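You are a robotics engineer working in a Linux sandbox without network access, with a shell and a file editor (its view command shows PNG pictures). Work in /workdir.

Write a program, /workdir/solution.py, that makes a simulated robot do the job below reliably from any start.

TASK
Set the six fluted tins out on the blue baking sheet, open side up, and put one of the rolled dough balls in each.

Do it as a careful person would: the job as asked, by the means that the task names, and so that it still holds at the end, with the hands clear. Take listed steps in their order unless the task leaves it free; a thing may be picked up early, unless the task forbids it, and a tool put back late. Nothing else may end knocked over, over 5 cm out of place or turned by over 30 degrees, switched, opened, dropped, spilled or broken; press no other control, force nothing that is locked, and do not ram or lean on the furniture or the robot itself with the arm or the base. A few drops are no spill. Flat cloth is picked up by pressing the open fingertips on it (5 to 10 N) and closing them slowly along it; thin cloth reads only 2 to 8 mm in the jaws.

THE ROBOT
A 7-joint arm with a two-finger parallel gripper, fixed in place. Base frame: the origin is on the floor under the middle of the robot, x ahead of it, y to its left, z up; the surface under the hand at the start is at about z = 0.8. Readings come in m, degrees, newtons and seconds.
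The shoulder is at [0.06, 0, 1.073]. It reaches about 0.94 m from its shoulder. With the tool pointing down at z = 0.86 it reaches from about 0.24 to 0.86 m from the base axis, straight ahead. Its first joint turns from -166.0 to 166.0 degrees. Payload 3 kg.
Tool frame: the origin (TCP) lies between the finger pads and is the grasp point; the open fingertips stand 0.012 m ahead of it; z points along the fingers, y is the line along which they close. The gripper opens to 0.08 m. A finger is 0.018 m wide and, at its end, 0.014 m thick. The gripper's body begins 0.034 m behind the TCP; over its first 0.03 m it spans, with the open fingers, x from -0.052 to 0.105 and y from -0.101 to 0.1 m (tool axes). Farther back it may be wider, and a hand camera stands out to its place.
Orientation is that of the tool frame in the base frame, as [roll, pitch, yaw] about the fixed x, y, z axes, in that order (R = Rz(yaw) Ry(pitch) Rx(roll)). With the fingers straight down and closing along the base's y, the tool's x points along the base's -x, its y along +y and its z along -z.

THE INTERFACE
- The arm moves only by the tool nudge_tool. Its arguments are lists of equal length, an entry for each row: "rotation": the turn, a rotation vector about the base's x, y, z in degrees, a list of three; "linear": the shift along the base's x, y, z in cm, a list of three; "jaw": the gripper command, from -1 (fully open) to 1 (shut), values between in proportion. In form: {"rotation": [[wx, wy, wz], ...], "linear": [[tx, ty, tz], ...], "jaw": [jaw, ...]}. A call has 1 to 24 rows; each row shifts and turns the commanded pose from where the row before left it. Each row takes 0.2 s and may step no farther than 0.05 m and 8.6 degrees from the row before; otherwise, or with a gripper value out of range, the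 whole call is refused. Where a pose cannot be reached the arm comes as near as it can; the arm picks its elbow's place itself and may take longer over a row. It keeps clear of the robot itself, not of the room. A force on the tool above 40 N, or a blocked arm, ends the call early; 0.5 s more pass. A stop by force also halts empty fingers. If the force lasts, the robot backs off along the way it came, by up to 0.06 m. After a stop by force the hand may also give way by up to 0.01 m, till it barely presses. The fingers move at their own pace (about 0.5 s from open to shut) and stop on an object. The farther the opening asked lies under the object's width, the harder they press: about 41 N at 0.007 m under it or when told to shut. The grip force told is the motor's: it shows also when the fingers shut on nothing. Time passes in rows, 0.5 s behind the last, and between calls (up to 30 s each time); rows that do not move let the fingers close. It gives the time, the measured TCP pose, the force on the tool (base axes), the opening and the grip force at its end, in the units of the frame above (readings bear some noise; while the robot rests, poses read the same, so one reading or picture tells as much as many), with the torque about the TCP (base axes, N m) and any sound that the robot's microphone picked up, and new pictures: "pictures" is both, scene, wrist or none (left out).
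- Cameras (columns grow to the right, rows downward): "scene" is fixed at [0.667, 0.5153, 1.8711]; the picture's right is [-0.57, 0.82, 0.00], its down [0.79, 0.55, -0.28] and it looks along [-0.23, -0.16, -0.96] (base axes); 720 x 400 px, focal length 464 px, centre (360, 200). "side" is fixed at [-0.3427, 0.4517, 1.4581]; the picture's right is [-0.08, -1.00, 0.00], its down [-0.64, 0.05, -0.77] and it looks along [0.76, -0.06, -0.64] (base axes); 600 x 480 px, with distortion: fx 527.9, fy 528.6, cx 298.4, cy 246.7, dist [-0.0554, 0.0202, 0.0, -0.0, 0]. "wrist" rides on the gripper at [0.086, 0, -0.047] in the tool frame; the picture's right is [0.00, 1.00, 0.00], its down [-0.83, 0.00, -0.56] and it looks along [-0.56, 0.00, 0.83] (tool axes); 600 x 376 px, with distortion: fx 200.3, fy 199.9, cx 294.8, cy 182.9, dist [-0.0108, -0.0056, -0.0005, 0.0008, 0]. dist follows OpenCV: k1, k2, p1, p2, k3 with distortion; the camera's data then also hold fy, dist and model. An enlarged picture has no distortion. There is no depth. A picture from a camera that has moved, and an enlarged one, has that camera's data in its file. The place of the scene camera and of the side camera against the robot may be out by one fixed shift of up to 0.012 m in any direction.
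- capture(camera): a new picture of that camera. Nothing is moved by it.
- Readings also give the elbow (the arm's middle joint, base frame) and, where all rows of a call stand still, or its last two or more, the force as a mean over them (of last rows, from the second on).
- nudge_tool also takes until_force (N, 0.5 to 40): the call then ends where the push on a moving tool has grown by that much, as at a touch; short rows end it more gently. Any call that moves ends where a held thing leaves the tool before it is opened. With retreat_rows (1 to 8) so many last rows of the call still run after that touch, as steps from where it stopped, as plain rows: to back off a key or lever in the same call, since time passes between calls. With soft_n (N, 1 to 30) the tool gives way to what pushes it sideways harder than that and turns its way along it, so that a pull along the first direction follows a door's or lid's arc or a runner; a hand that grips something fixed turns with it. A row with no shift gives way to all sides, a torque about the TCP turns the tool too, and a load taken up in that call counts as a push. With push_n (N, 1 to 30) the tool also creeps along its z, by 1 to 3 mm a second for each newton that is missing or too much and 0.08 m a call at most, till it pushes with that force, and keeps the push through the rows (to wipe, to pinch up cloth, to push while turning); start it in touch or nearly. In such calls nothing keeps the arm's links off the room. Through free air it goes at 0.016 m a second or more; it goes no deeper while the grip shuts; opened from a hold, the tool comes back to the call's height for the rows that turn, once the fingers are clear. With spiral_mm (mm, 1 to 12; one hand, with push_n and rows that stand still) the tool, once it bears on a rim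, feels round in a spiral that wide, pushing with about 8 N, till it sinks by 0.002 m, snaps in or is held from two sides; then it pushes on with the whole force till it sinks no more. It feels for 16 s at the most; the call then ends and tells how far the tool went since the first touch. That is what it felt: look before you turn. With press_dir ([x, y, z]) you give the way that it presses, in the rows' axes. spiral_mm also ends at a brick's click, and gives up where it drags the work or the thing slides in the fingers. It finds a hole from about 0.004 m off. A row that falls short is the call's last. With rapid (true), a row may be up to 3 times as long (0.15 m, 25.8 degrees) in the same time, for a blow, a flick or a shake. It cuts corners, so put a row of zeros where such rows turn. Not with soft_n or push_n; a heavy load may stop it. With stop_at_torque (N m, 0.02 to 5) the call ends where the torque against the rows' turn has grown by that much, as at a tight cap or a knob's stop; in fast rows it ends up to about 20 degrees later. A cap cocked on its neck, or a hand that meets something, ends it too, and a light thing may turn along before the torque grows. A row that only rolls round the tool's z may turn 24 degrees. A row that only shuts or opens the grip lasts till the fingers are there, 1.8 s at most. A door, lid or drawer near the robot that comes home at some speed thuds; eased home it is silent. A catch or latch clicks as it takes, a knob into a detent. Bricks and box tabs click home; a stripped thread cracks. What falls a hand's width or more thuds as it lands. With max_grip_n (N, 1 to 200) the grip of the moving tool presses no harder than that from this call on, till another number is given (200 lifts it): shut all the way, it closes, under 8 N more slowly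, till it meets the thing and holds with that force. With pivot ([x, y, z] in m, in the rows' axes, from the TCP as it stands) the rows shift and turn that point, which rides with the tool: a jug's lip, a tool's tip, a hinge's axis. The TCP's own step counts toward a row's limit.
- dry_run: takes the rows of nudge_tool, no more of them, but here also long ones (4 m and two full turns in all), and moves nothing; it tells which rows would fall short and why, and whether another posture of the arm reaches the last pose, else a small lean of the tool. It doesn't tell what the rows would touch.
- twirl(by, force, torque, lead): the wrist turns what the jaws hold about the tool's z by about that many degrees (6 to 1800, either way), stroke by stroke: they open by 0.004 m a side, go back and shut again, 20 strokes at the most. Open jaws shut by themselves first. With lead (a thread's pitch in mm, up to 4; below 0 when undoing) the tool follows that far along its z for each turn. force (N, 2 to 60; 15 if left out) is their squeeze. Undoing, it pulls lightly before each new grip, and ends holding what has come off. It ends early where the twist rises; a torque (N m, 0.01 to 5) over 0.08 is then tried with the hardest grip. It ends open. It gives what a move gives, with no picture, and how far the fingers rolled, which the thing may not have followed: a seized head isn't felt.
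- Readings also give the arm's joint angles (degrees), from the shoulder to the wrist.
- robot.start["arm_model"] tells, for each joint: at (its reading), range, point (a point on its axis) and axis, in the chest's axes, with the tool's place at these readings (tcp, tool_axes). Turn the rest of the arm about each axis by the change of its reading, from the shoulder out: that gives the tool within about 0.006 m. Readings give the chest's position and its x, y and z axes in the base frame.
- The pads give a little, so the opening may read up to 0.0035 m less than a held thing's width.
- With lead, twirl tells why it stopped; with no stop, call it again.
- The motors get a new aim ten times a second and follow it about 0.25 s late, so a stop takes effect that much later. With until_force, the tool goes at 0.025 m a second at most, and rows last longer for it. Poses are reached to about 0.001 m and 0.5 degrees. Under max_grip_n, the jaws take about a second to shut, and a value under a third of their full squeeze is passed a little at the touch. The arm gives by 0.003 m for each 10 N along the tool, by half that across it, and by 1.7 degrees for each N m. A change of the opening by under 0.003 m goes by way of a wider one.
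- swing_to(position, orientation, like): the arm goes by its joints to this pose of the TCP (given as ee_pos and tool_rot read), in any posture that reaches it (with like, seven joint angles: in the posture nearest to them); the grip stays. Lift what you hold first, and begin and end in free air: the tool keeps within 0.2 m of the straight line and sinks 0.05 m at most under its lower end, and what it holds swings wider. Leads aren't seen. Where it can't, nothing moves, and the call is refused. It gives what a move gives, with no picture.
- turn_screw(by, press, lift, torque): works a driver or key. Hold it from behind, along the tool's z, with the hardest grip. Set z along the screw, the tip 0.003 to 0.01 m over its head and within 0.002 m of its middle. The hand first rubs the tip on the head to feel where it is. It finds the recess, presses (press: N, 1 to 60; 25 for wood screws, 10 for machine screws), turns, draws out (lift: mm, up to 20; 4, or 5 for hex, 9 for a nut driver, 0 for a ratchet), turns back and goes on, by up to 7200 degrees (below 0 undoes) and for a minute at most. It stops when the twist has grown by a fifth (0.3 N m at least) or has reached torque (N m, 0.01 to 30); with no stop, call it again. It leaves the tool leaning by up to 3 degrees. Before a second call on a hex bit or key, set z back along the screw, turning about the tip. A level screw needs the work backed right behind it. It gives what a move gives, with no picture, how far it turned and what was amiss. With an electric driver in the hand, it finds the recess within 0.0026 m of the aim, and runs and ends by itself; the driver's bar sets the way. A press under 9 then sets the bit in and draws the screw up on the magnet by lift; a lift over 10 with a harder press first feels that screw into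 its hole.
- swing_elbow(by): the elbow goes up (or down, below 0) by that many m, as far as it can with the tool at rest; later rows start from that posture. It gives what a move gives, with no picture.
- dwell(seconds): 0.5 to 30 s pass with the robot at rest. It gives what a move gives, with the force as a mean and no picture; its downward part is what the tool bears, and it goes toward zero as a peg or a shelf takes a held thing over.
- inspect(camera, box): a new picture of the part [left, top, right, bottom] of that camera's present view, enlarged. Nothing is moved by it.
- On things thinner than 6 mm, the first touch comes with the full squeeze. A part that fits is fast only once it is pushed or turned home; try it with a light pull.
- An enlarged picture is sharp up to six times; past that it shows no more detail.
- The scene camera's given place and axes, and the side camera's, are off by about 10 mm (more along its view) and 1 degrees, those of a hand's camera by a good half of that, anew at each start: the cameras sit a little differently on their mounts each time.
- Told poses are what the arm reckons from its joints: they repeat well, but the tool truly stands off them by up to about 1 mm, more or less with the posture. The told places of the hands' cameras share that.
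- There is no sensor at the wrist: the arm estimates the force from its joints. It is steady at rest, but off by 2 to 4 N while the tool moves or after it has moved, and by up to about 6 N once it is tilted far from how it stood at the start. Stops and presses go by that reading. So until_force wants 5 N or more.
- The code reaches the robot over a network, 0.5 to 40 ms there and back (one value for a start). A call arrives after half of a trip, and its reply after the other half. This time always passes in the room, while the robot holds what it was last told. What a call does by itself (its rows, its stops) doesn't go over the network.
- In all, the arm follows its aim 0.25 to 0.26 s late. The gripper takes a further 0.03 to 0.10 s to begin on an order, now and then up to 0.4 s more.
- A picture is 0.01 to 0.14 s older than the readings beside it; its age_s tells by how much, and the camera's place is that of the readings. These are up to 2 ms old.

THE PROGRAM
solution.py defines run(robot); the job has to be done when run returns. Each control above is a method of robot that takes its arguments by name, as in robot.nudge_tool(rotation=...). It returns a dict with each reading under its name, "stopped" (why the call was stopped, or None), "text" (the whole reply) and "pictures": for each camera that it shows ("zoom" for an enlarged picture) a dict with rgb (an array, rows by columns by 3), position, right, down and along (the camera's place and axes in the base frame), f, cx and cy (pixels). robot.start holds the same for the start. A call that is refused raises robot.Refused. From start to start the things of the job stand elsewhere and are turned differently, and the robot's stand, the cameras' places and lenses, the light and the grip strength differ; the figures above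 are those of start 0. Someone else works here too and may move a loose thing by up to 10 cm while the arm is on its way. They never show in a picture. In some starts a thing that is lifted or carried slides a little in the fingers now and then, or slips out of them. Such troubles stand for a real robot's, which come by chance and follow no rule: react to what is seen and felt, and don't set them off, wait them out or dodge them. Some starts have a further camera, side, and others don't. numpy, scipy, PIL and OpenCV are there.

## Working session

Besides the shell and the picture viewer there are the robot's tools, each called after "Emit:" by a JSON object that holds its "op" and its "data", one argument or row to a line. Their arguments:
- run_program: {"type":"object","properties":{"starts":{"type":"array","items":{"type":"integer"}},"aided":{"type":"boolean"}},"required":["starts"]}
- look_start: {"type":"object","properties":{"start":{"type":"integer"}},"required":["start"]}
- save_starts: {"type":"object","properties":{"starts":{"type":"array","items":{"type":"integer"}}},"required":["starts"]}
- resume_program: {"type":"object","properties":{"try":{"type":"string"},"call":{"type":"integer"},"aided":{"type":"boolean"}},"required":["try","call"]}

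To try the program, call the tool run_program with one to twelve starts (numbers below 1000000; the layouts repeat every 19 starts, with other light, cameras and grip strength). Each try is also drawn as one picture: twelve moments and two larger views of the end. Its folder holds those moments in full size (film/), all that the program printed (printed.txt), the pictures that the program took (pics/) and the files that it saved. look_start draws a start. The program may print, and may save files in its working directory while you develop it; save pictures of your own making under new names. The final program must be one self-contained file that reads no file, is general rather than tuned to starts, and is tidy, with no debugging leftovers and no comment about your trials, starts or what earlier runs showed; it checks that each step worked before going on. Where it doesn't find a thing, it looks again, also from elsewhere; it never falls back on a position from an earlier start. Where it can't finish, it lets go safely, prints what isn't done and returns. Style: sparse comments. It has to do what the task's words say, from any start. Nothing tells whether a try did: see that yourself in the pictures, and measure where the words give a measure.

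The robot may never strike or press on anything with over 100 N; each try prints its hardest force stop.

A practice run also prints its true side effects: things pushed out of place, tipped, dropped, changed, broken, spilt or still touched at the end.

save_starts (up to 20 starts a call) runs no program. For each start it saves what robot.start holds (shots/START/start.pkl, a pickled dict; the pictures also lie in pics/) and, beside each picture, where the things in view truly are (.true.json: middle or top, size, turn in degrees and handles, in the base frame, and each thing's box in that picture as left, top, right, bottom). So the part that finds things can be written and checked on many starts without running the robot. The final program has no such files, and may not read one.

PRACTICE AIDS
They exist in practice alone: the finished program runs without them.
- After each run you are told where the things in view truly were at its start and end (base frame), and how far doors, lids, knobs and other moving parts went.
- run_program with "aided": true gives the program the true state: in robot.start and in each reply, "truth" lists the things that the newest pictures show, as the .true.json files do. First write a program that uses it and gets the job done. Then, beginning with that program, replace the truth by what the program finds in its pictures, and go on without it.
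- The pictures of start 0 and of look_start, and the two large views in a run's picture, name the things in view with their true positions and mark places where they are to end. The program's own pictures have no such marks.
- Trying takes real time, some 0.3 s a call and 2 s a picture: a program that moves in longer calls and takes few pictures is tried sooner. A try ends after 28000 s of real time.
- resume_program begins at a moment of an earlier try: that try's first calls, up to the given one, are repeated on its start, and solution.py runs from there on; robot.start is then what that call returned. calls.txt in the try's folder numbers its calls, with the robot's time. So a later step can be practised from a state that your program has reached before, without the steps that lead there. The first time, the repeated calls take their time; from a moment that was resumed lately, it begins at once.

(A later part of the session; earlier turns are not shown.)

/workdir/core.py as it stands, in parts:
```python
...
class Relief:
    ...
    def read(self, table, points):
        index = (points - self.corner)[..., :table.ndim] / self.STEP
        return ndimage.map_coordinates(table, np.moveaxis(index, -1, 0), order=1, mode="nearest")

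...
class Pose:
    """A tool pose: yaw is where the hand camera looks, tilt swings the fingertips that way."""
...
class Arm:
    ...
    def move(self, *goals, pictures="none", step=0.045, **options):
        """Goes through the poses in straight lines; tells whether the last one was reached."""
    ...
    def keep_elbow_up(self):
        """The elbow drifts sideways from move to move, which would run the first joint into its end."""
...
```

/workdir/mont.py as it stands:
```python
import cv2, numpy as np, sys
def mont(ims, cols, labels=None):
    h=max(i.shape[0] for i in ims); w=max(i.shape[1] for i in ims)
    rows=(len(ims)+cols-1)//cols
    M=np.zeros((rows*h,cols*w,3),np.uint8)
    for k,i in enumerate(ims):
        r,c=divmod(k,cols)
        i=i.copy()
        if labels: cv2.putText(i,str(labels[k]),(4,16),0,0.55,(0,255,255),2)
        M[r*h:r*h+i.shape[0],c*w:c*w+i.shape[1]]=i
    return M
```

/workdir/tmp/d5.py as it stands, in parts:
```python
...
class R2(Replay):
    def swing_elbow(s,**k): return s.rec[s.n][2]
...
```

Emit:
{"op": "run_program", "data": {
  "starts": [59,63,64,71,66,68,69,70,73,74,76]
}}

```text
start 59: the program ran to its end; ended at 317 s after 157 calls; force stops 0; side effects: none; picture: runs/013_start59/film.png
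truly, at the start (base frame, m): blue baking sheet middle [0.091, -0.699, 0.804], turned -137.0 degrees; fluted tin middle [0.361, -0.525, 0.82], turned -136.0 degrees; fluted tin middle [0.238, -0.653, 0.816], turned 136.0 degrees; fluted tin middle [0.302, -0.584, 0.82], turned 50.0 degrees; fluted tin middle [0.225, -0.502, 0.812], turned 132.0 degrees; fluted tin middle [0.492, -0.647, 0.82], turned -69.0 degrees; fluted tin middle [0.414, -0.717, 0.82], turned -136.0 degrees; dough ball middle [0.588, -0.354, 0.818]; dough ball middle [0.521, -0.358, 0.819]; dough ball middle [0.481, -0.434, 0.82]; dough ball middle [0.43, -0.493, 0.82]; dough ball middle [0.64, -0.246, 0.819]; dough ball middle [0.56, -0.29, 0.82]; dough ball middle [0.439, -0.378, 0.817]; dough ball middle [0.635, -0.174, 0.819]; dough ball middle [0.557, -0.212, 0.82]
truly, at the end (base frame, m): blue baking sheet middle [0.091, -0.699, 0.804], turned -137.0 degrees; fluted tin middle [0.057, -0.59, 0.816], turned -141.0 degrees; fluted tin middle [0.048, -0.731, 0.816], turned 122.0 degrees; fluted tin middle [-0.014, -0.658, 0.816], turned 53.0 degrees; fluted tin middle [0.197, -0.737, 0.816], turned 174.0 degrees; fluted tin middle [0.126, -0.665, 0.816], turned -59.0 degrees; fluted tin middle [0.126, -0.805, 0.816], turned -138.0 degrees; dough ball middle [0.126, -0.665, 0.829]; dough ball middle [0.196, -0.737, 0.829]; dough ball middle [0.048, -0.731, 0.831]; dough ball middle [0.126, -0.806, 0.831]; dough ball middle [0.64, -0.246, 0.819]; dough ball middle [0.56, -0.29, 0.82]; dough ball middle [-0.013, -0.659, 0.826]; dough ball middle [0.635, -0.174, 0.819]; dough ball middle [0.557, -0.212, 0.82]
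calls 157 tin 6/7 ball 6/6 looks 4 real 889s

start 63: the program ran to its end; ended at 296 s after 148 calls; force stops 0; side effects: none; picture: runs/013_start63/film.png
truly, at the start (base frame, m): blue baking sheet middle [0.46, -0.39, 0.804], turned -90.0 degrees; fluted tin middle [0.544, -0.079, 0.82], turned 166.0 degrees; fluted tin middle [0.43, -0.111, 0.812], turned 124.0 degrees; fluted tin middle [0.503, -0.234, 0.817], turned 137.0 degrees; fluted tin middle [0.679, 0.026, 0.812], turned 6.0 degrees; fluted tin middle [0.693, -0.085, 0.82], turned -90.0 degrees; fluted tin middle [0.693, -0.179, 0.82], turned -90.0 degrees; dough ball middle [0.566, 0.215, 0.818]; dough ball middle [0.522, 0.165, 0.819]; dough ball middle [0.547, 0.083, 0.82]; dough ball middle [0.553, 0.005, 0.82]; dough ball middle [0.527, 0.329, 0.819]; dough ball middle [0.501, 0.241, 0.82]; dough ball middle [0.478, 0.093, 0.817]; dough ball middle [0.472, 0.376, 0.819]; dough ball middle [0.443, 0.294, 0.82]
truly, at the end (base frame, m): blue baking sheet middle [0.46, -0.39, 0.804], turned -90.0 degrees; fluted tin middle [0.563, -0.437, 0.816], turned 164.0 degrees; fluted tin middle [0.461, -0.342, 0.816], turned -169.0 degrees; fluted tin middle [0.364, -0.438, 0.816], turned 99.0 degrees; fluted tin middle [0.563, -0.343, 0.816], turned -30.0 degrees; fluted tin middle [0.359, -0.343, 0.816], turned -171.0 degrees; fluted tin middle [0.461, -0.438, 0.816], turned -92.0 degrees; dough ball middle [0.563, -0.343, 0.828]; dough ball middle [0.359, -0.342, 0.829]; dough ball middle [0.364, -0.438, 0.833]; dough ball middle [0.563, -0.438, 0.832]; dough ball middle [0.527, 0.329, 0.819]; dough ball middle [0.501, 0.241, 0.82]; dough ball middle [0.462, -0.438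, 0.826]; dough ball middle [0.472, 0.376, 0.819]; dough ball middle [0.443, 0.294, 0.82]
calls 148 tin 6/7 ball 6/6 looks 3 real 848s

start 64: the program ran to its end; ended at 272 s after 144 calls; force stops 0; side effects: none; picture: runs/013_start64/film.png
truly, at the start (base frame, m): blue baking sheet middle [0.666, 0.126, 0.804], turned -43.0 degrees; fluted tin middle [0.323, 0.324, 0.812], turned 121.0 degrees; fluted tin middle [0.593, 0.26, 0.816], turned -71.0 degrees; fluted tin middle [0.588, 0.464, 0.82], turned -13.0 degrees; fluted tin middle [0.622, 0.375, 0.82], turned -46.0 degrees; fluted tin middle [0.537, 0.353, 0.82], turned 135.0 degrees; fluted tin middle [0.685, 0.435, 0.82], turned -46.0 degrees; dough ball middle [0.319, 0.623, 0.818]; dough ball middle [0.323, 0.557, 0.819]; dough ball middle [0.399, 0.516, 0.82]; dough ball middle [0.458, 0.465, 0.82]; dough ball middle [0.211, 0.676, 0.819]; dough ball middle [0.255, 0.595, 0.82]; dough ball middle [0.343, 0.474, 0.817]; dough ball middle [0.139, 0.67, 0.819]; dough ball middle [0.176, 0.592, 0.82]
truly, at the end (base frame, m): blue baking sheet middle [0.666, 0.126, 0.804], turned -43.0 degrees; fluted tin middle [0.7, 0.234, 0.816], turned 130.0 degrees; fluted tin middle [0.562, 0.087, 0.816], turned -69.0 degrees; fluted tin middle [0.631, 0.159, 0.816], turned -9.0 degrees; fluted tin middle [0.701, 0.094, 0.816], turned -67.0 degrees; fluted tin middle [0.633, 0.02, 0.816], turned 134.0 degrees; fluted tin middle [0.771, 0.169, 0.816], turned -83.0 degrees; dough ball middle [0.699, 0.233, 0.827]; dough ball middle [0.562, 0.086, 0.83]; dough ball middle [0.771, 0.168, 0.833]; dough ball middle [0.633, 0.02, 0.832]; dough ball middle [0.211, 0.676, 0.819];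 dough ball middle [0.255, 0.595, 0.82]; dough ball middle [0.702, 0.095, 0.826]; dough ball middle [0.139, 0.67, 0.819]; dough ball middle [0.176, 0.592, 0.82]
calls 144 tin 6/6 ball 6/6 looks 1 real 723s

start 71: the program ran to its end; ended at 303 s after 148 calls; force stops 0; side effects: none; picture: runs/013_start71/film.png
truly, at the start (base frame, m): blue baking sheet middle [0.701, 0.163, 0.804], turned -47.0 degrees; fluted tin middle [0.527, 0.431, 0.82], turned -49.0 degrees; fluted tin middle [0.589, 0.36, 0.82], turned -49.0 degrees; fluted tin middle [0.704, 0.365, 0.812], turned -43.0 degrees; fluted tin middle [0.5, 0.29, 0.812], turned -57.0 degrees; fluted tin middle [0.66, 0.547, 0.82], turned -49.0 degrees; fluted tin middle [0.634, 0.446, 0.82], turned -111.0 degrees; dough ball middle [0.355, 0.658, 0.818]; dough ball middle [0.358, 0.592, 0.819]; dough ball middle [0.434, 0.551, 0.82]; dough ball middle [0.493, 0.5, 0.82]; dough ball middle [0.246, 0.711, 0.819]; dough ball middle [0.29, 0.63, 0.82]; dough ball middle [0.378, 0.51, 0.817]; dough ball middle [0.174, 0.705, 0.819]; dough ball middle [0.212, 0.628, 0.82]
truly, at the end (base frame, m): blue baking sheet middle [0.702, 0.167, 0.804], turned -48.0 degrees; fluted tin middle [0.595, 0.13, 0.816], turned -48.0 degrees; fluted tin middle [0.66, 0.064, 0.816], turned -44.0 degrees; fluted tin middle [0.807, 0.201, 0.816], turned -56.0 degrees; fluted tin middle [0.743, 0.269, 0.816], turned -15.0 degrees; fluted tin middle [0.67, 0.198, 0.816], turned 42.0 degrees; fluted tin middle [0.735, 0.133, 0.816], turned -113.0 degrees; dough ball middle [0.669, 0.198, 0.828]; dough ball middle [0.594, 0.13, 0.829]; dough ball middle [0.66, 0.064, 0.832]; dough ball middle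 [0.807, 0.201, 0.83]; dough ball middle [0.246, 0.711, 0.819]; dough ball middle [0.29, 0.63, 0.82]; dough ball middle [0.736, 0.133, 0.826]; dough ball middle [0.174, 0.705, 0.819]; dough ball middle [0.212, 0.628, 0.82]
calls 148 tin 6/7 ball 6/6 looks 3 real 842s

start 66: the program ran to its end; ended at 298 s after 148 calls; force stops 0; side effects: none; picture: runs/013_start66/film.png
truly, at the start (base frame, m): blue baking sheet middle [0.707, 0.156, 0.804], turned -45.0 degrees; fluted tin middle [0.495, 0.374, 0.816], turned 74.0 degrees; fluted tin middle [0.614, 0.318, 0.82], turned -67.0 degrees; fluted tin middle [0.629, 0.506, 0.82], turned 134.0 degrees; fluted tin middle [0.527, 0.59, 0.812], turned 144.0 degrees; fluted tin middle [0.67, 0.583, 0.818], turned -43.0 degrees; fluted tin middle [0.723, 0.47, 0.82], turned -45.0 degrees; dough ball middle [0.355, 0.658, 0.818]; dough ball middle [0.358, 0.592, 0.819]; dough ball middle [0.434, 0.551, 0.82]; dough ball middle [0.493, 0.5, 0.82]; dough ball middle [0.246, 0.711, 0.819]; dough ball middle [0.29, 0.63, 0.82]; dough ball middle [0.378, 0.51, 0.817]; dough ball middle [0.174, 0.705, 0.819]; dough ball middle [0.212, 0.628, 0.82]
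truly, at the end (base frame, m): blue baking sheet middle [0.707, 0.156, 0.804], turned -45.0 degrees; fluted tin middle [0.603, 0.119, 0.816], turned 15.0 degrees; fluted tin middle [0.671, 0.053, 0.816], turned -117.0 degrees; fluted tin middle [0.743, 0.122, 0.816], turned 152.0 degrees; fluted tin middle [0.675, 0.192, 0.816], turned 146.0 degrees; fluted tin middle [0.744, 0.263, 0.816], turned -84.0 degrees; fluted tin middle [0.812, 0.196, 0.816], turned -81.0 degrees; dough ball middle [0.675, 0.192, 0.829]; dough ball middle [0.603, 0.119, 0.828]; dough ball middle [0.671, 0.052, 0.833]; dough ball middle [0.812, 0.196, 0.832]; dough ball middle [0.246, 0.711, 0.819]; dough ball middle [0.29, 0.63, 0.82]; dough ball middle [0.744, 0.122, 0.827]; dough ball middle [0.174, 0.705, 0.819]; dough ball middle [0.212, 0.628, 0.82]
calls 148 tin 6/6 ball 6/6 looks 1 real 725s

start 68: the program ran to its end; ended at 280 s after 144 calls; force stops 0; side effects: none; picture: runs/013_start68/film.png
truly, at the start (base frame, m): blue baking sheet middle [0.61, -0.29, 0.804], turned -90.0 degrees; fluted tin middle [0.522, 0.091, 0.812], turned 80.0 degrees; fluted tin middle [0.671, -0.043, 0.82], turned 75.0 degrees; fluted tin middle [0.755, 0.015, 0.82], turned -90.0 degrees; fluted tin middle [0.755, -0.079, 0.82], turned -90.0 degrees; fluted tin middle [0.843, 0.063, 0.818], turned -12.0 degrees; fluted tin middle [0.843, -0.079, 0.82], turned -90.0 degrees; dough ball middle [0.716, 0.315, 0.818]; dough ball middle [0.672, 0.265, 0.819]; dough ball middle [0.697, 0.183, 0.82]; dough ball middle [0.703, 0.105, 0.82]; dough ball middle [0.677, 0.429, 0.819]; dough ball middle [0.651, 0.341, 0.82]; dough ball middle [0.628, 0.193, 0.817]; dough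 ball middle [0.622, 0.476, 0.819]; dough ball middle [0.593, 0.394, 0.82]
truly, at the end (base frame, m): blue baking sheet middle [0.61, -0.29, 0.804], turned -90.0 degrees; fluted tin middle [0.506, -0.243, 0.816], turned 105.0 degrees; fluted tin middle [0.506, -0.338, 0.816], turned 77.0 degrees; fluted tin middle [0.608, -0.244, 0.816], turned -84.0 degrees; fluted tin middle [0.608, -0.338, 0.816], turned -120.0 degrees; fluted tin middle [0.704, -0.245, 0.816], turned -24.0 degrees; fluted tin middle [0.71, -0.338, 0.816], turned -127.0 degrees; dough ball middle [0.608, -0.243, 0.827]; dough ball middle [0.704, -0.245, 0.83]; dough ball middle [0.506, -0.338, 0.832]; dough ball middle [0.71, -0.338, 0.833]; dough ball middle [0.677, 0.429, 0.819]; dough ball middle [0.651, 0.341, 0.82]; dough ball middle [0.608, -0.338, 0.826]; dough ball middle [0.622, 0.476, 0.819]; dough ball middle [0.593, 0.394, 0.82]
calls 144 tin 6/6 ball 6/6 looks 1 real 706s

start 69: the program ran to its end; ended at 275 s after 144 calls; force stops 0; side effects: none; picture: runs/013_start69/film.png
truly, at the start (base frame, m): blue baking sheet middle [0.51, -0.39, 0.804], turned -90.0 degrees; fluted tin middle [0.687, 0.035, 0.812], turned 15.0 degrees; fluted tin middle [0.539, -0.077, 0.82], turned -179.0 degrees; fluted tin middle [0.566, -0.247, 0.812], turned -24.0 degrees; fluted tin middle [0.655, -0.179, 0.82], turned -90.0 degrees; fluted tin middle [0.743, -0.085, 0.82], turned -90.0 degrees; fluted tin middle [0.762, -0.183, 0.82], turned 28.0 degrees; dough ball middle [0.616, 0.215, 0.818]; dough ball middle [0.572, 0.165, 0.819]; dough ball middle [0.597, 0.083, 0.82]; dough ball middle [0.603, 0.005, 0.82]; dough ball middle [0.577, 0.329, 0.819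]; dough ball middle [0.551, 0.241, 0.82]; dough ball middle [0.528, 0.093, 0.817]; dough ball middle [0.522, 0.376, 0.819]; dough ball middle [0.493, 0.294, 0.82]
truly, at the end (base frame, m): blue baking sheet middle [0.51, -0.39, 0.804], turned -90.0 degrees; fluted tin middle [0.611, -0.343, 0.816], turned 15.0 degrees; fluted tin middle [0.41, -0.343, 0.816], turned 176.0 degrees; fluted tin middle [0.41, -0.439, 0.816], turned -40.0 degrees; fluted tin middle [0.511, -0.437, 0.816], turned -93.0 degrees; fluted tin middle [0.511, -0.343, 0.816], turned -91.0 degrees; fluted tin middle [0.613, -0.439, 0.816], turned 3.0 degrees; dough ball middle [0.511, -0.343, 0.828]; dough ball middle [0.41, -0.343, 0.829]; dough ball middle [0.41, -0.439, 0.834]; dough ball middle [0.613, -0.439, 0.83]; dough ball middle [0.577, 0.329, 0.819]; dough ball middle [0.551, 0.241, 0.82]; dough ball middle [0.512, -0.438, 0.827]; dough ball middle [0.522, 0.376, 0.819]; dough ball middle [0.493, 0.294, 0.82]
calls 144 tin 6/6 ball 6/6 looks 1 real 773s

start 70: the program ran to its end; ended at 317 s after 165 calls; force stops 0; side effects: none; picture: runs/013_start70/film.png
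truly, at the start (base frame, m): blue baking sheet middle [0.742, 0.202, 0.804], turned -43.0 degrees; fluted tin middle [0.567, 0.63, 0.812], turned 35.0 degrees; fluted tin middle [0.595, 0.395, 0.82], turned 70.0 degrees; fluted tin middle [0.629, 0.509, 0.82], turned -45.0 degrees; fluted tin middle [0.696, 0.443, 0.82], turned -45.0 degrees; fluted tin middle [0.692, 0.554, 0.82], turned -134.0 degrees; fluted tin middle [0.758, 0.505, 0.82], turned -45.0 degrees; dough ball middle [0.39, 0.694, 0.818]; dough ball middle [0.393, 0.627, 0.819]; dough ball middle [0.47, 0.587, 0.82]; dough ball middle [0.529, 0.536, 0.82]; dough ball middle [0.281, 0.746, 0.819]; dough ball middle [0.326, 0.666, 0.82]; dough ball middle [0.413, 0.545, 0.817]; dough ball middle [0.209, 0.741, 0.819]; dough ball middle [0.247, 0.663, 0.82]
truly, at the end (base frame, m): blue baking sheet middle [0.742, 0.202, 0.804], turned -43.0 degrees; fluted tin middle [0.707, 0.236, 0.816], turned -12.0 degrees; fluted tin middle [0.71, 0.097, 0.816], turned 72.0 degrees; fluted tin middle [0.639, 0.161, 0.816], turned -51.0 degrees; fluted tin middle [0.778, 0.173, 0.816], turned -72.0 degrees; fluted tin middle [0.846, 0.247, 0.816], turned -158.0 degrees; fluted tin middle [0.776, 0.311, 0.816], turned -113.0 degrees; dough ball middle [0.706, 0.236, 0.829]; dough ball middle [0.776, 0.311, 0.829]; dough ball middle [0.846, 0.247, 0.833]; dough ball middle [0.71, 0.097, 0.832]; dough ball middle [0.281, 0.746, 0.819]; dough ball middle [0.326, 0.666, 0.82]; dough ball middle [0.778, 0.173, 0.826]; dough ball middle [0.209, 0.741, 0.819]; dough ball middle [0.247, 0.663, 0.82]
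calls 165 tin 7/8 ball 6/6 looks 2 real 852s

start 73: the program ran to its end; ended at 286 s after 149 calls; force stops 0; side effects: none; picture: runs/013_start73/film.png
truly, at the start (base frame, m): blue baking sheet middle [0.51, -0.39, 0.804], turned -90.0 degrees; fluted tin middle [0.651, -0.101, 0.82], turned -21.0 degrees; fluted tin middle [0.54, -0.239, 0.816], turned 95.0 degrees; fluted tin middle [0.71, 0.012, 0.812], turned -115.0 degrees; fluted tin middle [0.647, -0.235, 0.817], turned 91.0 degrees; fluted tin middle [0.743, -0.085, 0.82], turned -90.0 degrees; fluted tin middle [0.743, -0.179, 0.82], turned -90.0 degrees; dough ball middle [0.616, 0.215, 0.818]; dough ball middle [0.572, 0.165, 0.819]; dough ball middle [0.597, 0.083, 0.82]; dough ball middle [0.603, 0.005, 0.82]; dough ball middle [0.577, 0.329, 0.819]; dough ball middle [0.551, 0.241, 0.82]; dough ball middle [0.528, 0.093, 0.817]; dough ball middle [0.522, 0.376, 0.819]; dough ball middle [0.493, 0.294, 0.82]
truly, at the end (base frame, m): blue baking sheet middle [0.51, -0.39, 0.804], turned -90.0 degrees; fluted tin middle [0.512, -0.438, 0.816], turned -5.0 degrees; fluted tin middle [0.617, -0.338, 0.816], turned 95.0 degrees; fluted tin middle [0.51, -0.342, 0.816], turned -125.0 degrees; fluted tin middle [0.414, -0.337, 0.816], turned 92.0 degrees; fluted tin middle [0.612, -0.437, 0.816], turned -107.0 degrees; fluted tin middle [0.408, -0.436, 0.816], turned -94.0 degrees; dough ball middle [0.616, -0.337, 0.829]; dough ball middle [0.414, -0.337, 0.829]; dough ball middle [0.408, -0.436, 0.832]; dough ball middle [0.612, -0.437, 0.832]; dough ball middle [0.577, 0.329, 0.819]; dough ball middle [0.551, 0.241, 0.82]; dough ball middle [0.513, -0.438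, 0.826]; dough ball middle [0.522, 0.376, 0.819]; dough ball middle [0.493, 0.294, 0.82]
calls 149 tin 6/6 ball 6/6 looks 1 real 837s

start 74: the program ran to its end; ended at 284 s after 145 calls; force stops 0; side effects: none; picture: runs/013_start74/film.png
truly, at the start (base frame, m): blue baking sheet middle [0.52, 0.193, 0.804], turned -44.0 degrees; fluted tin middle [0.237, 0.476, 0.812], turned -74.0 degrees; fluted tin middle [0.417, 0.377, 0.82], turned -45.0 degrees; fluted tin middle [0.39, 0.568, 0.816], turned -152.0 degrees; fluted tin middle [0.46, 0.46, 0.82], turned -89.0 degrees; fluted tin middle [0.469, 0.633, 0.818], turned -9.0 degrees; fluted tin middle [0.568, 0.536, 0.818], turned 32.0 degrees; dough ball middle [0.178, 0.694, 0.818]; dough ball middle [0.181, 0.627, 0.819]; dough ball middle [0.257, 0.587, 0.82]; dough ball middle [0.316, 0.536, 0.82]; dough ball middle [0.069, 0.746, 0.819]; dough ball middle [0.113, 0.666, 0.82]; dough ball middle [0.201, 0.545, 0.817]; dough ball middle [-0.003, 0.741, 0.819]; dough ball middle [0.035, 0.663, 0.82]
truly, at the end (base frame, m): blue baking sheet middle [0.52, 0.193, 0.804], turned -44.0 degrees; fluted tin middle [0.414, 0.153, 0.816], turned -45.0 degrees; fluted tin middle [0.484, 0.086, 0.816], turned -119.0 degrees; fluted tin middle [0.625, 0.232, 0.816], turned -165.0 degrees; fluted tin middle [0.554, 0.16, 0.816], turned -90.0 degrees; fluted tin middle [0.552, 0.297, 0.816], turned -100.0 degrees; fluted tin middle [0.49, 0.221, 0.816], turned 160.0 degrees; dough ball middle [0.489, 0.221, 0.828]; dough ball middle [0.552, 0.296, 0.829]; dough ball middle [0.484, 0.085, 0.833]; dough ball middle [0.625, 0.231, 0.831]; dough ball middle [0.069, 0.746, 0.819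]; dough ball middle [0.113, 0.666, 0.82]; dough ball middle [0.554, 0.16, 0.827]; dough ball middle [-0.003, 0.741, 0.819]; dough ball middle [0.035, 0.663, 0.82]
calls 145 tin 6/6 ball 6/6 looks 1 real 720s

start 76: the program ran to its end; ended at 275 s after 142 calls; force stops 0; side effects: none; picture: runs/013_start76/film.png
truly, at the start (base frame, m): blue baking sheet middle [0.672, 0.191, 0.804], turned -45.0 degrees; fluted tin middle [0.544, 0.628, 0.812], turned -129.0 degrees; fluted tin middle [0.604, 0.336, 0.816], turned 158.0 degrees; fluted tin middle [0.509, 0.422, 0.82], turned 163.0 degrees; fluted tin middle [0.625, 0.443, 0.82], turned -45.0 degrees; fluted tin middle [0.621, 0.572, 0.82], turned -45.0 degrees; fluted tin middle [0.698, 0.506, 0.82], turned 134.0 degrees; dough ball middle [0.319, 0.694, 0.818]; dough ball middle [0.323, 0.627, 0.819]; dough ball middle [0.399, 0.587, 0.82]; dough ball middle [0.458, 0.536, 0.82]; dough ball middle [0.21, 0.747, 0.819]; dough ball middle [0.255, 0.666, 0.82]; dough ball middle [0.342, 0.545, 0.817]; dough ball middle [0.138, 0.741, 0.819]; dough ball middle [0.176, 0.663, 0.82]
truly, at the end (base frame, m): blue baking sheet middle [0.672, 0.191, 0.804], turned -45.0 degrees; fluted tin middle [0.709, 0.296, 0.816], turned -128.0 degrees; fluted tin middle [0.634, 0.086, 0.816], turned 129.0 degrees; fluted tin middle [0.564, 0.15, 0.816], turned 171.0 degrees; fluted tin middle [0.703, 0.156, 0.816], turned -59.0 degrees; fluted tin middle [0.634, 0.223, 0.816], turned -107.0 degrees; fluted tin middle [0.777, 0.227, 0.816], turned 79.0 degrees; dough ball middle [0.708, 0.296, 0.828]; dough ball middle [0.564, 0.15, 0.828]; dough ball middle [0.635, 0.086, 0.832]; dough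 ball middle [0.777, 0.226, 0.832]; dough ball middle [0.21, 0.747, 0.819]; dough ball middle [0.255, 0.666, 0.82]; dough ball middle [0.704, 0.156, 0.826]; dough ball middle [0.138, 0.741, 0.819]; dough ball middle [0.176, 0.663, 0.82]
calls 142 tin 6/6 ball 6/6 looks 1 real 727s
```

```bash
cd /workdir && cat > endm.py <<'E'
import sys,glob,pickle,numpy as np,cv2
from mont import mont
ims=[];names=[]
for f in sorted(glob.glob(f'runs/{sys.argv[1]}_*')):
    rec=pickle.load(open(f+'/rec.pkl','rb'))
    p=[r['pictures']['wrist'] for n,a,r in rec if 'wrist' in (r.get('pictures') or {})][-1]
    ims.append(cv2.resize(p['rgb'][20:220,170:420,::-1],None,fx=1.3,fy=1.3,interpolation=cv2.INTER_CUBIC)); names.append(f.split('start')[1])
cv2.imwrite('tmp/a.png',mont(ims,4,names))
E
python3 endm.py 013; cat > odd.py <<'E'
import sys,glob,pickle,re,numpy as np
for f in sorted(glob.glob(f'runs/{sys.argv[1]}_*')):
    rec=pickle.load(open(f+'/rec.pkl','rb')); J=np.array([r['joint angles'] for n,a,r in rec if 'joint angles' in r])
    L=open(f+'/log.txt').read()
    rel=[rec[k-1][2]['width']*1000 for k,(n,a,r) in enumerate(rec) if n=='nudge_tool' and a.get('max_grip_n')==200 and rec[k-1][2]['width']<0.056]
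    F=max(np.linalg.norm(r['contact_force']) for n,a,r in rec if 'contact_force' in r)
    ev={k:len(re.findall(p,L,re.M)) for k,p in dict(elbow='swing_elbow',swing='swing_to',slip='left the tool',reach='OUT OF REACH',round='^look_round',gone='     gone',search='^search',sheet='^measure_sheet').items()}
    print(f.split('start')[1],'j3 %.0f..%.0f'%(J[:,2].min(),J[:,2].max()),'Fmax %.0f'%F,' '.join(f'{k}{v}' for k,v in ev.items() if v),'w',*np.round(rel).astype(int))
E
python3 odd.py 013
```

```text
59 j3 -37..34 Fmax 4 elbow9 round1 gone1 sheet1 w 56 43 44 36 37 41 34
63 j3 -60..61 Fmax 2 elbow7 round1 sheet1 w 40 42 35 33 38 40
64 j3 -46..40 Fmax 4 elbow8 sheet1 w 40 42 35 36 38 38
66 j3 -35..41 Fmax 5 elbow9 sheet1 w 39 42 33 36 41 34
68 j3 -58..27 Fmax 4 elbow8 sheet1 w 56 39 45 36 37 37 38
69 j3 -60..42 Fmax 3 elbow7 sheet1 w 41 40 33 38 40 36
70 j3 -36..32 Fmax 6 elbow13 sheet1 w 41 41 34 36 38 33
71 j3 -28..33 Fmax 4 elbow8 round1 sheet1 w 42 44 35 38 38 35
73 j3 -45..24 Fmax 2 elbow12 sheet1 w 41 44 35 33 40 39
74 j3 -47..24 Fmax 3 elbow7 sheet1 w 40 43 32 36 39 36
76 j3 -23..31 Fmax 4 elbow6 sheet1 w 40 44 36 36 41 42
```

View /workdir/tmp/a.png

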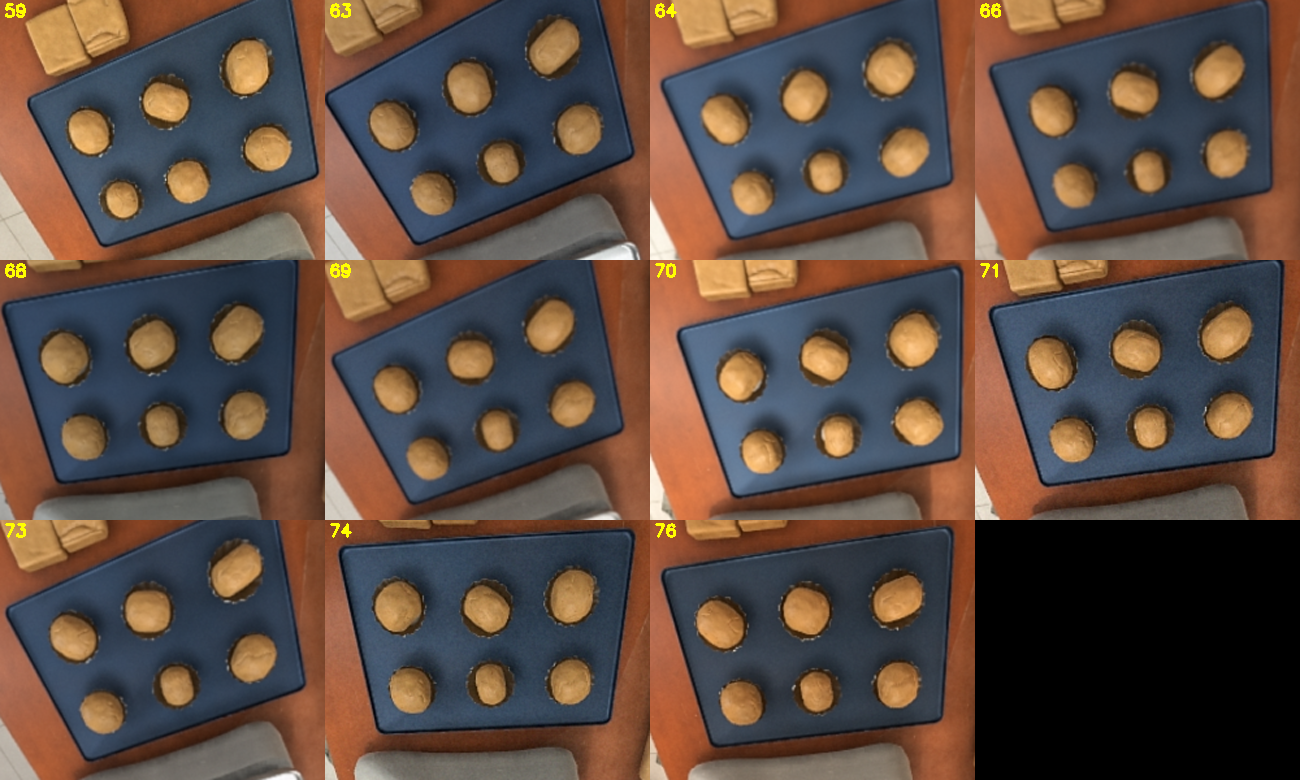

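```bash
cd /workdir && grep -h swing runs/013_start63/log.txt | head -3 | cut -c1-170; echo; grep -v '^  #\|^observe\|^detour\|bend\|^descend\|^      ball' runs/013_start70/log.txt | sed -n '9,36p' | cut -c1-135; echo; grep -A8 'carry_tin tin\[0.70' runs/013_start71/log.txt | cut -c1-150 | head -7; grep -B3 -A1 gone runs/013_start59/log.txt | cut -c1-140
```

```text
  #2 swing_elbow [0.5384, -0.4223, 1.0724] [-5.4, 35.9, -50.6, 78.2, 24.0, 93.3, -14.1] -> [-18.7, 29.5, -30.4, 78.8, 12.9, 90.6, -7.8] 
  #20 swing_elbow [0.3597, -0.4371, 0.8937] [5.9, 25.6, -60.4, 130.8, 33.8, 39.3, 16.8] -> [-5.6, 19.0, -48.8, 131.7, 22.1, 36.0, 24.9] 
  #31 swing_elbow [0.4612, -0.4365, 0.8992] [-5.7, 26.0, -41.6, 120.3, 20.7, 37.9, 32.6] -> [-12.6, 23.6, -34.5, 120.5, 14.6, 37.0, 36.7] 

move_tin [6]
carry_tin tin[0.5951, 0.3958, 0.8299] r=0.0316 lean=1 n=6 pose[0.5951, 0.3958, 0.8259] yaw=-54 rel=-90 tilt=0 L=0.579 [0.6559, 0.5068, 
     new tin[0.709, 0.0977, 0.8236] r=0.0316 lean=10 n=1
move_tin [6]
look_at [0.7088, 0.0974, 0.8236] 0.2200
move_tin [6]
carry_tin tin[0.7096, 0.0965, 0.8235] r=0.0319 lean=8 n=4 pose[0.7096, 0.0965, 0.823] yaw=-47 rel=-55 tilt=0 L=0.570 [0.6749, 0.457, 0.
     new tin[0.7101, 0.0974, 0.8247] r=0.0316 lean=3 n=1
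move_tin [5]
carry_tin tin[0.6953, 0.4438, 0.8305] r=0.0316 lean=2 n=6 pose[0.6953, 0.4438, 0.8265] yaw=-10 rel=-45 tilt=0 L=0.688 [0.668, 0.5291, 0
     new tin[0.7788, 0.1734, 0.8248] r=0.0316 lean=2 n=1
move_tin [4]
carry_tin tin[0.6291, 0.5106, 0.8303] r=0.0316 lean=1 n=6 pose[0.6291, 0.5106, 0.8263] yaw=-13 rel=-55 tilt=0 L=0.678 [0.6613, 0.5505, 
     new tin[0.6381, 0.1628, 0.8255] r=0.0317 lean=2 n=1
move_tin [3]
carry_tin tin[0.6913, 0.5553, 0.8307] r=0.0316 lean=1 n=6 pose[0.6913, 0.5553, 0.8267] yaw=196 rel=155 tilt=-20 L=0.697 [0.6718, 0.5639
     new tin[0.8456, 0.2476, 0.8269] r=0.0317 lean=1 n=1
move_tin [2]
carry_tin tin[0.567, 0.631, 0.8226] r=0.0317 lean=1 n=4 pose[0.567, 0.631, 0.8186] yaw=226 rel=175 tilt=-10 L=0.689 [0.6621, 0.5682, 0.
     new tin[0.7068, 0.2367, 0.8269] r=0.0317 lean=1 n=1
move_tin [1]
carry_tin tin[0.7575, 0.5055, 0.8308] r=0.0315 lean=2 n=6 pose[0.7575, 0.5055, 0.8268] yaw=206 rel=170 tilt=-25 L=0.700 [0.7576, 0.5056
     new tin[0.7758, 0.3123, 0.8272] r=0.0317 lean=1 n=1
move_ball [6]
carry_ball ball[0.5289, 0.5357, 0.8171] r=0.0281 lean=0 n=5 pose[0.5289, 0.5357, 0.816] yaw=-1 rel=-50 tilt=0 L=0.626 tin[0.7097, 0.097
move_ball [5]
carry_ball ball[0.4691, 0.5865, 0.8172] r=0.0290 lean=0 n=5 pose[0.4691, 0.5865, 0.816] yaw=175 rel=120 tilt=0 L=0.629 tin[0.8455, 0.24
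move_ball [4]

carry_tin tin[0.7045, 0.3653, 0.8212] r=0.0316 lean=1 n=6 pose[0.7045, 0.3653, 0.8186] yaw=-25 rel=-55 tilt=15 L=0.627 [0.5985, 0.4086, 0.8254]
  #34 t=82.0 rows=1 [0.7048, 0.3651, 0.818] w=0.0593 ff=11.9 F [0.1, 0.6, 3.9] j7=64 {'max_grip_n': 15}  
  #35 t=83.7 rows=2 [0.7048, 0.3651, 0.8545] w=0.0593 ff=12.4 F [-0.2, -1.1, -0.1] j7=64 {}  
detour pose[0.7048, 0.3651, 0.8545] yaw=-26 rel=-55 tilt=15 L=0.625 pose[0.8083, 0.1983, 0.8669] yaw=-40 rel=-55 tilt=15 L=0.657
     bend [0.0, 0.0]
  #36 t=86.2 rows=6 [0.8076, 0.1993, 0.8671] w=0.0593 ff=12.1 F [0.0, 0.4, 1.0] j7=60 {'pictures': 'wrist'}  
observe
look_at [0.4916, -0.6475, 0.8304] 0.2000  
  #60 t=124.9 rows=15 [0.4287, -0.5534, 0.9218] w=0.0772 ff=0.0 F [-0.5, -1.2, -2.1] j7=-4 {'pictures': 'wrist'}  
observe
     gone tin[0.4916, -0.6475, 0.8304] r=0.0317 lean=1 n=2
look_at [0.4916, -0.6475, 0.8304] 0.2000  
```

```bash
cd /workdir && cat > moved.py <<'E'
import sys,glob,re,json,numpy as np
for pre in sys.argv[1:]:
  for f in sorted(glob.glob(f'runs/{pre}_*')):
    s=int(f.split('start')[1]); T=json.load(open(f'shots/{s%19}/pics/000_scene.true.json'))['things']
    L=open(f+'/log.txt').read(); out=[]
    P={k:np.array([t['centre'][:2] for t in T if k in t['name']]) for k in ('tin','ball','sheet')}
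    for m in re.finditer(r'^(?:carry|pick_and_place)_tin tin\[([-\d.]+), ([-\d.]+)',L,re.M):
        d=np.linalg.norm(P['tin']-[float(m[1]),float(m[2])],axis=1).min()
        if d>0.006: out.append(f'tin({m[1]},{m[2]}) off {d:.3f}')
    B=np.array([[float(m[1]),float(m[2])] for m in re.finditer(r'^      ball\[([-\d.]+), ([-\d.]+)',L,re.M)])
    for b in P['ball'][[0,1,2,3,6]]:
        if np.linalg.norm(B-b,axis=1).min()>0.008: out.append(f'ball{b} not surveyed')
    for m in re.finditer(r'sheet \[([-\d.]+), ([-\d.]+)',L):
        d=np.linalg.norm(P['sheet']-[float(m[1]),float(m[2])])
        if d>0.006: out.append(f'sheet off {d:.3f}')
    out+=re.findall(r'(?:gone|new) ball\[[^\]]*\]',L)[:3]
    if out: print(f[5:],*out)
E
python3 moved.py 012 013; cat > src/exp2.py <<'E'

def run(robot):
    arm = Arm(robot)
    def show(tag): print(tag, arm.reading['ee_pos'], arm.reading['joint angles'], arm.reading['t'], arm.reading['stopped'])
    show('start')
    for _ in range(2):
        arm.reading = robot.swing_elbow(by=0.3); show('elbow')
    print(arm.reading['text'].splitlines()[-4:])
    arm.keep_elbow_up(); show('keep')
    arm.move(Pose(np.array([0.686,0.435,0.9]), -20)); show('far')
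    arm.move(Pose(np.array([0.5,0.0,0.92]), 120)); show('turned')
    for _ in range(3):
        arm.reading = robot.swing_elbow(by=0.3); show('elbow')
    print([l for l in arm.reading['text'].splitlines() if 'elbow' in l])
E
cat core.py src/exp2.py > solution.py
```

```text
012_start67 tin(0.66,0.4823) off 0.058
012_start71 tin(0.6023,0.4907) off 0.055
012_start72 tin(0.6144,0.4301) off 0.023
013_start59 tin(0.4209,-0.6416) off 0.071
013_start70 tin(0.7096,0.0965) off 0.320
```

Emit:
{"op": "resume_program", "data": {
  "try": "012_start64",
  "call": 47
}}

```text
start 64: the program ran to its end; ended at 124 s after 9 calls; force stops 0; side effects: none; picture: runs/014_start64/film.png
truly, at the start (base frame, m): blue baking sheet middle [0.666, 0.126, 0.804], turned -43.0 degrees; fluted tin middle [0.323, 0.324, 0.812], turned 121.0 degrees; fluted tin middle [0.593, 0.26, 0.816], turned -71.0 degrees; fluted tin middle [0.588, 0.464, 0.82], turned -13.0 degrees; fluted tin middle [0.622, 0.375, 0.82], turned -46.0 degrees; fluted tin middle [0.537, 0.353, 0.82], turned 135.0 degrees; fluted tin middle [0.685, 0.435, 0.82], turned -46.0 degrees; dough ball middle [0.319, 0.623, 0.818]; dough ball middle [0.323, 0.557, 0.819]; dough ball middle [0.399, 0.516, 0.82]; dough ball middle [0.458, 0.465, 0.82]; dough ball middle [0.211, 0.676, 0.819]; dough ball middle [0.255, 0.595, 0.82]; dough ball middle [0.343, 0.474, 0.817]; dough ball middle [0.139, 0.67, 0.819]; dough ball middle [0.176, 0.592, 0.82]
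truly, at the end (base frame, m): blue baking sheet middle [0.666, 0.126, 0.804], turned -43.0 degrees; fluted tin middle [0.561, 0.085, 0.816], turned 149.0 degrees; fluted tin middle [0.593, 0.26, 0.816], turned -71.0 degrees; fluted tin middle [0.702, 0.094, 0.816], turned -11.0 degrees; fluted tin middle [0.772, 0.168, 0.816], turned -127.0 degrees; fluted tin middle [0.633, 0.019, 0.816], turned 135.0 degrees; fluted tin middle [0.685, 0.435, 0.82], turned -46.0 degrees; dough ball middle [0.319, 0.623, 0.818]; dough ball middle [0.323, 0.557, 0.819]; dough ball middle [0.399, 0.516, 0.82]; dough ball middle [0.458, 0.465, 0.82]; dough ball middle [0.211, 0.676, 0.819]; dough ball middle [0.255, 0.595, 0.82]; dough ball middle [0.343, 0.474, 0.817]; dough ball middle [0.139, 0.67, 0.819]; dough ball middle [0.176, 0.592, 0.82]
start [0.5633, 0.0843, 0.8907] [125.0, -24.5, -116.7, 133.0, -33.2, 41.4, 53.1] 105.9 None
elbow [0.5635, 0.0848, 0.8908] [141.1, -16.0, -132.7, 134.1, -18.5, 37.3, 42.9] 107.1 None
elbow [0.5634, 0.0848, 0.8908] [141.1, -16.0, -132.6, 134.1, -18.6, 37.4, 43.0] 107.9 None
['elbow: [0.2081, -0.041, 1.361]', 'out of reach, approached as far as the arm can: row 1', 'chest position: [-0.0001, -0.0001, 1.0731]', 'chest axes: [[1.0, 0.0, 0.0], [0.0, 1.0, 0.0], [0.0, 0.0, 1.0]]']
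keep [0.564, 0.0839, 1.0495] [18.7, -4.5, -9.4, 126.9, 0.2, 58.4, 29.7] 114.2 None
far [0.6856, 0.436, 0.9011] [34.6, 50.5, 0.5, 66.6, -0.8, 63.1, 55.4] 116.5 None
turned [0.5004, 0.0003, 0.9181] [-7.3, -3.0, 7.5, 148.0, 0.2, 35.3, -120.2] 121.4 None
elbow [0.5005, 0.0002, 0.9181] [-7.3, -3.0, 7.5, 148.0, 0.2, 35.3, -120.2] 122.2 None
elbow [0.5005, 0.0002, 0.9181] [-7.3, -3.0, 7.5, 148.0, 0.2, 35.3, -120.2] 123.0 None
elbow [0.5005, 0.0002, 0.9181] [-7.3, -3.0, 7.5, 148.0, 0.2, 35.3, -120.2] 123.8 None
['elbow: [0.1259, 0.0019, 1.3931]']
```

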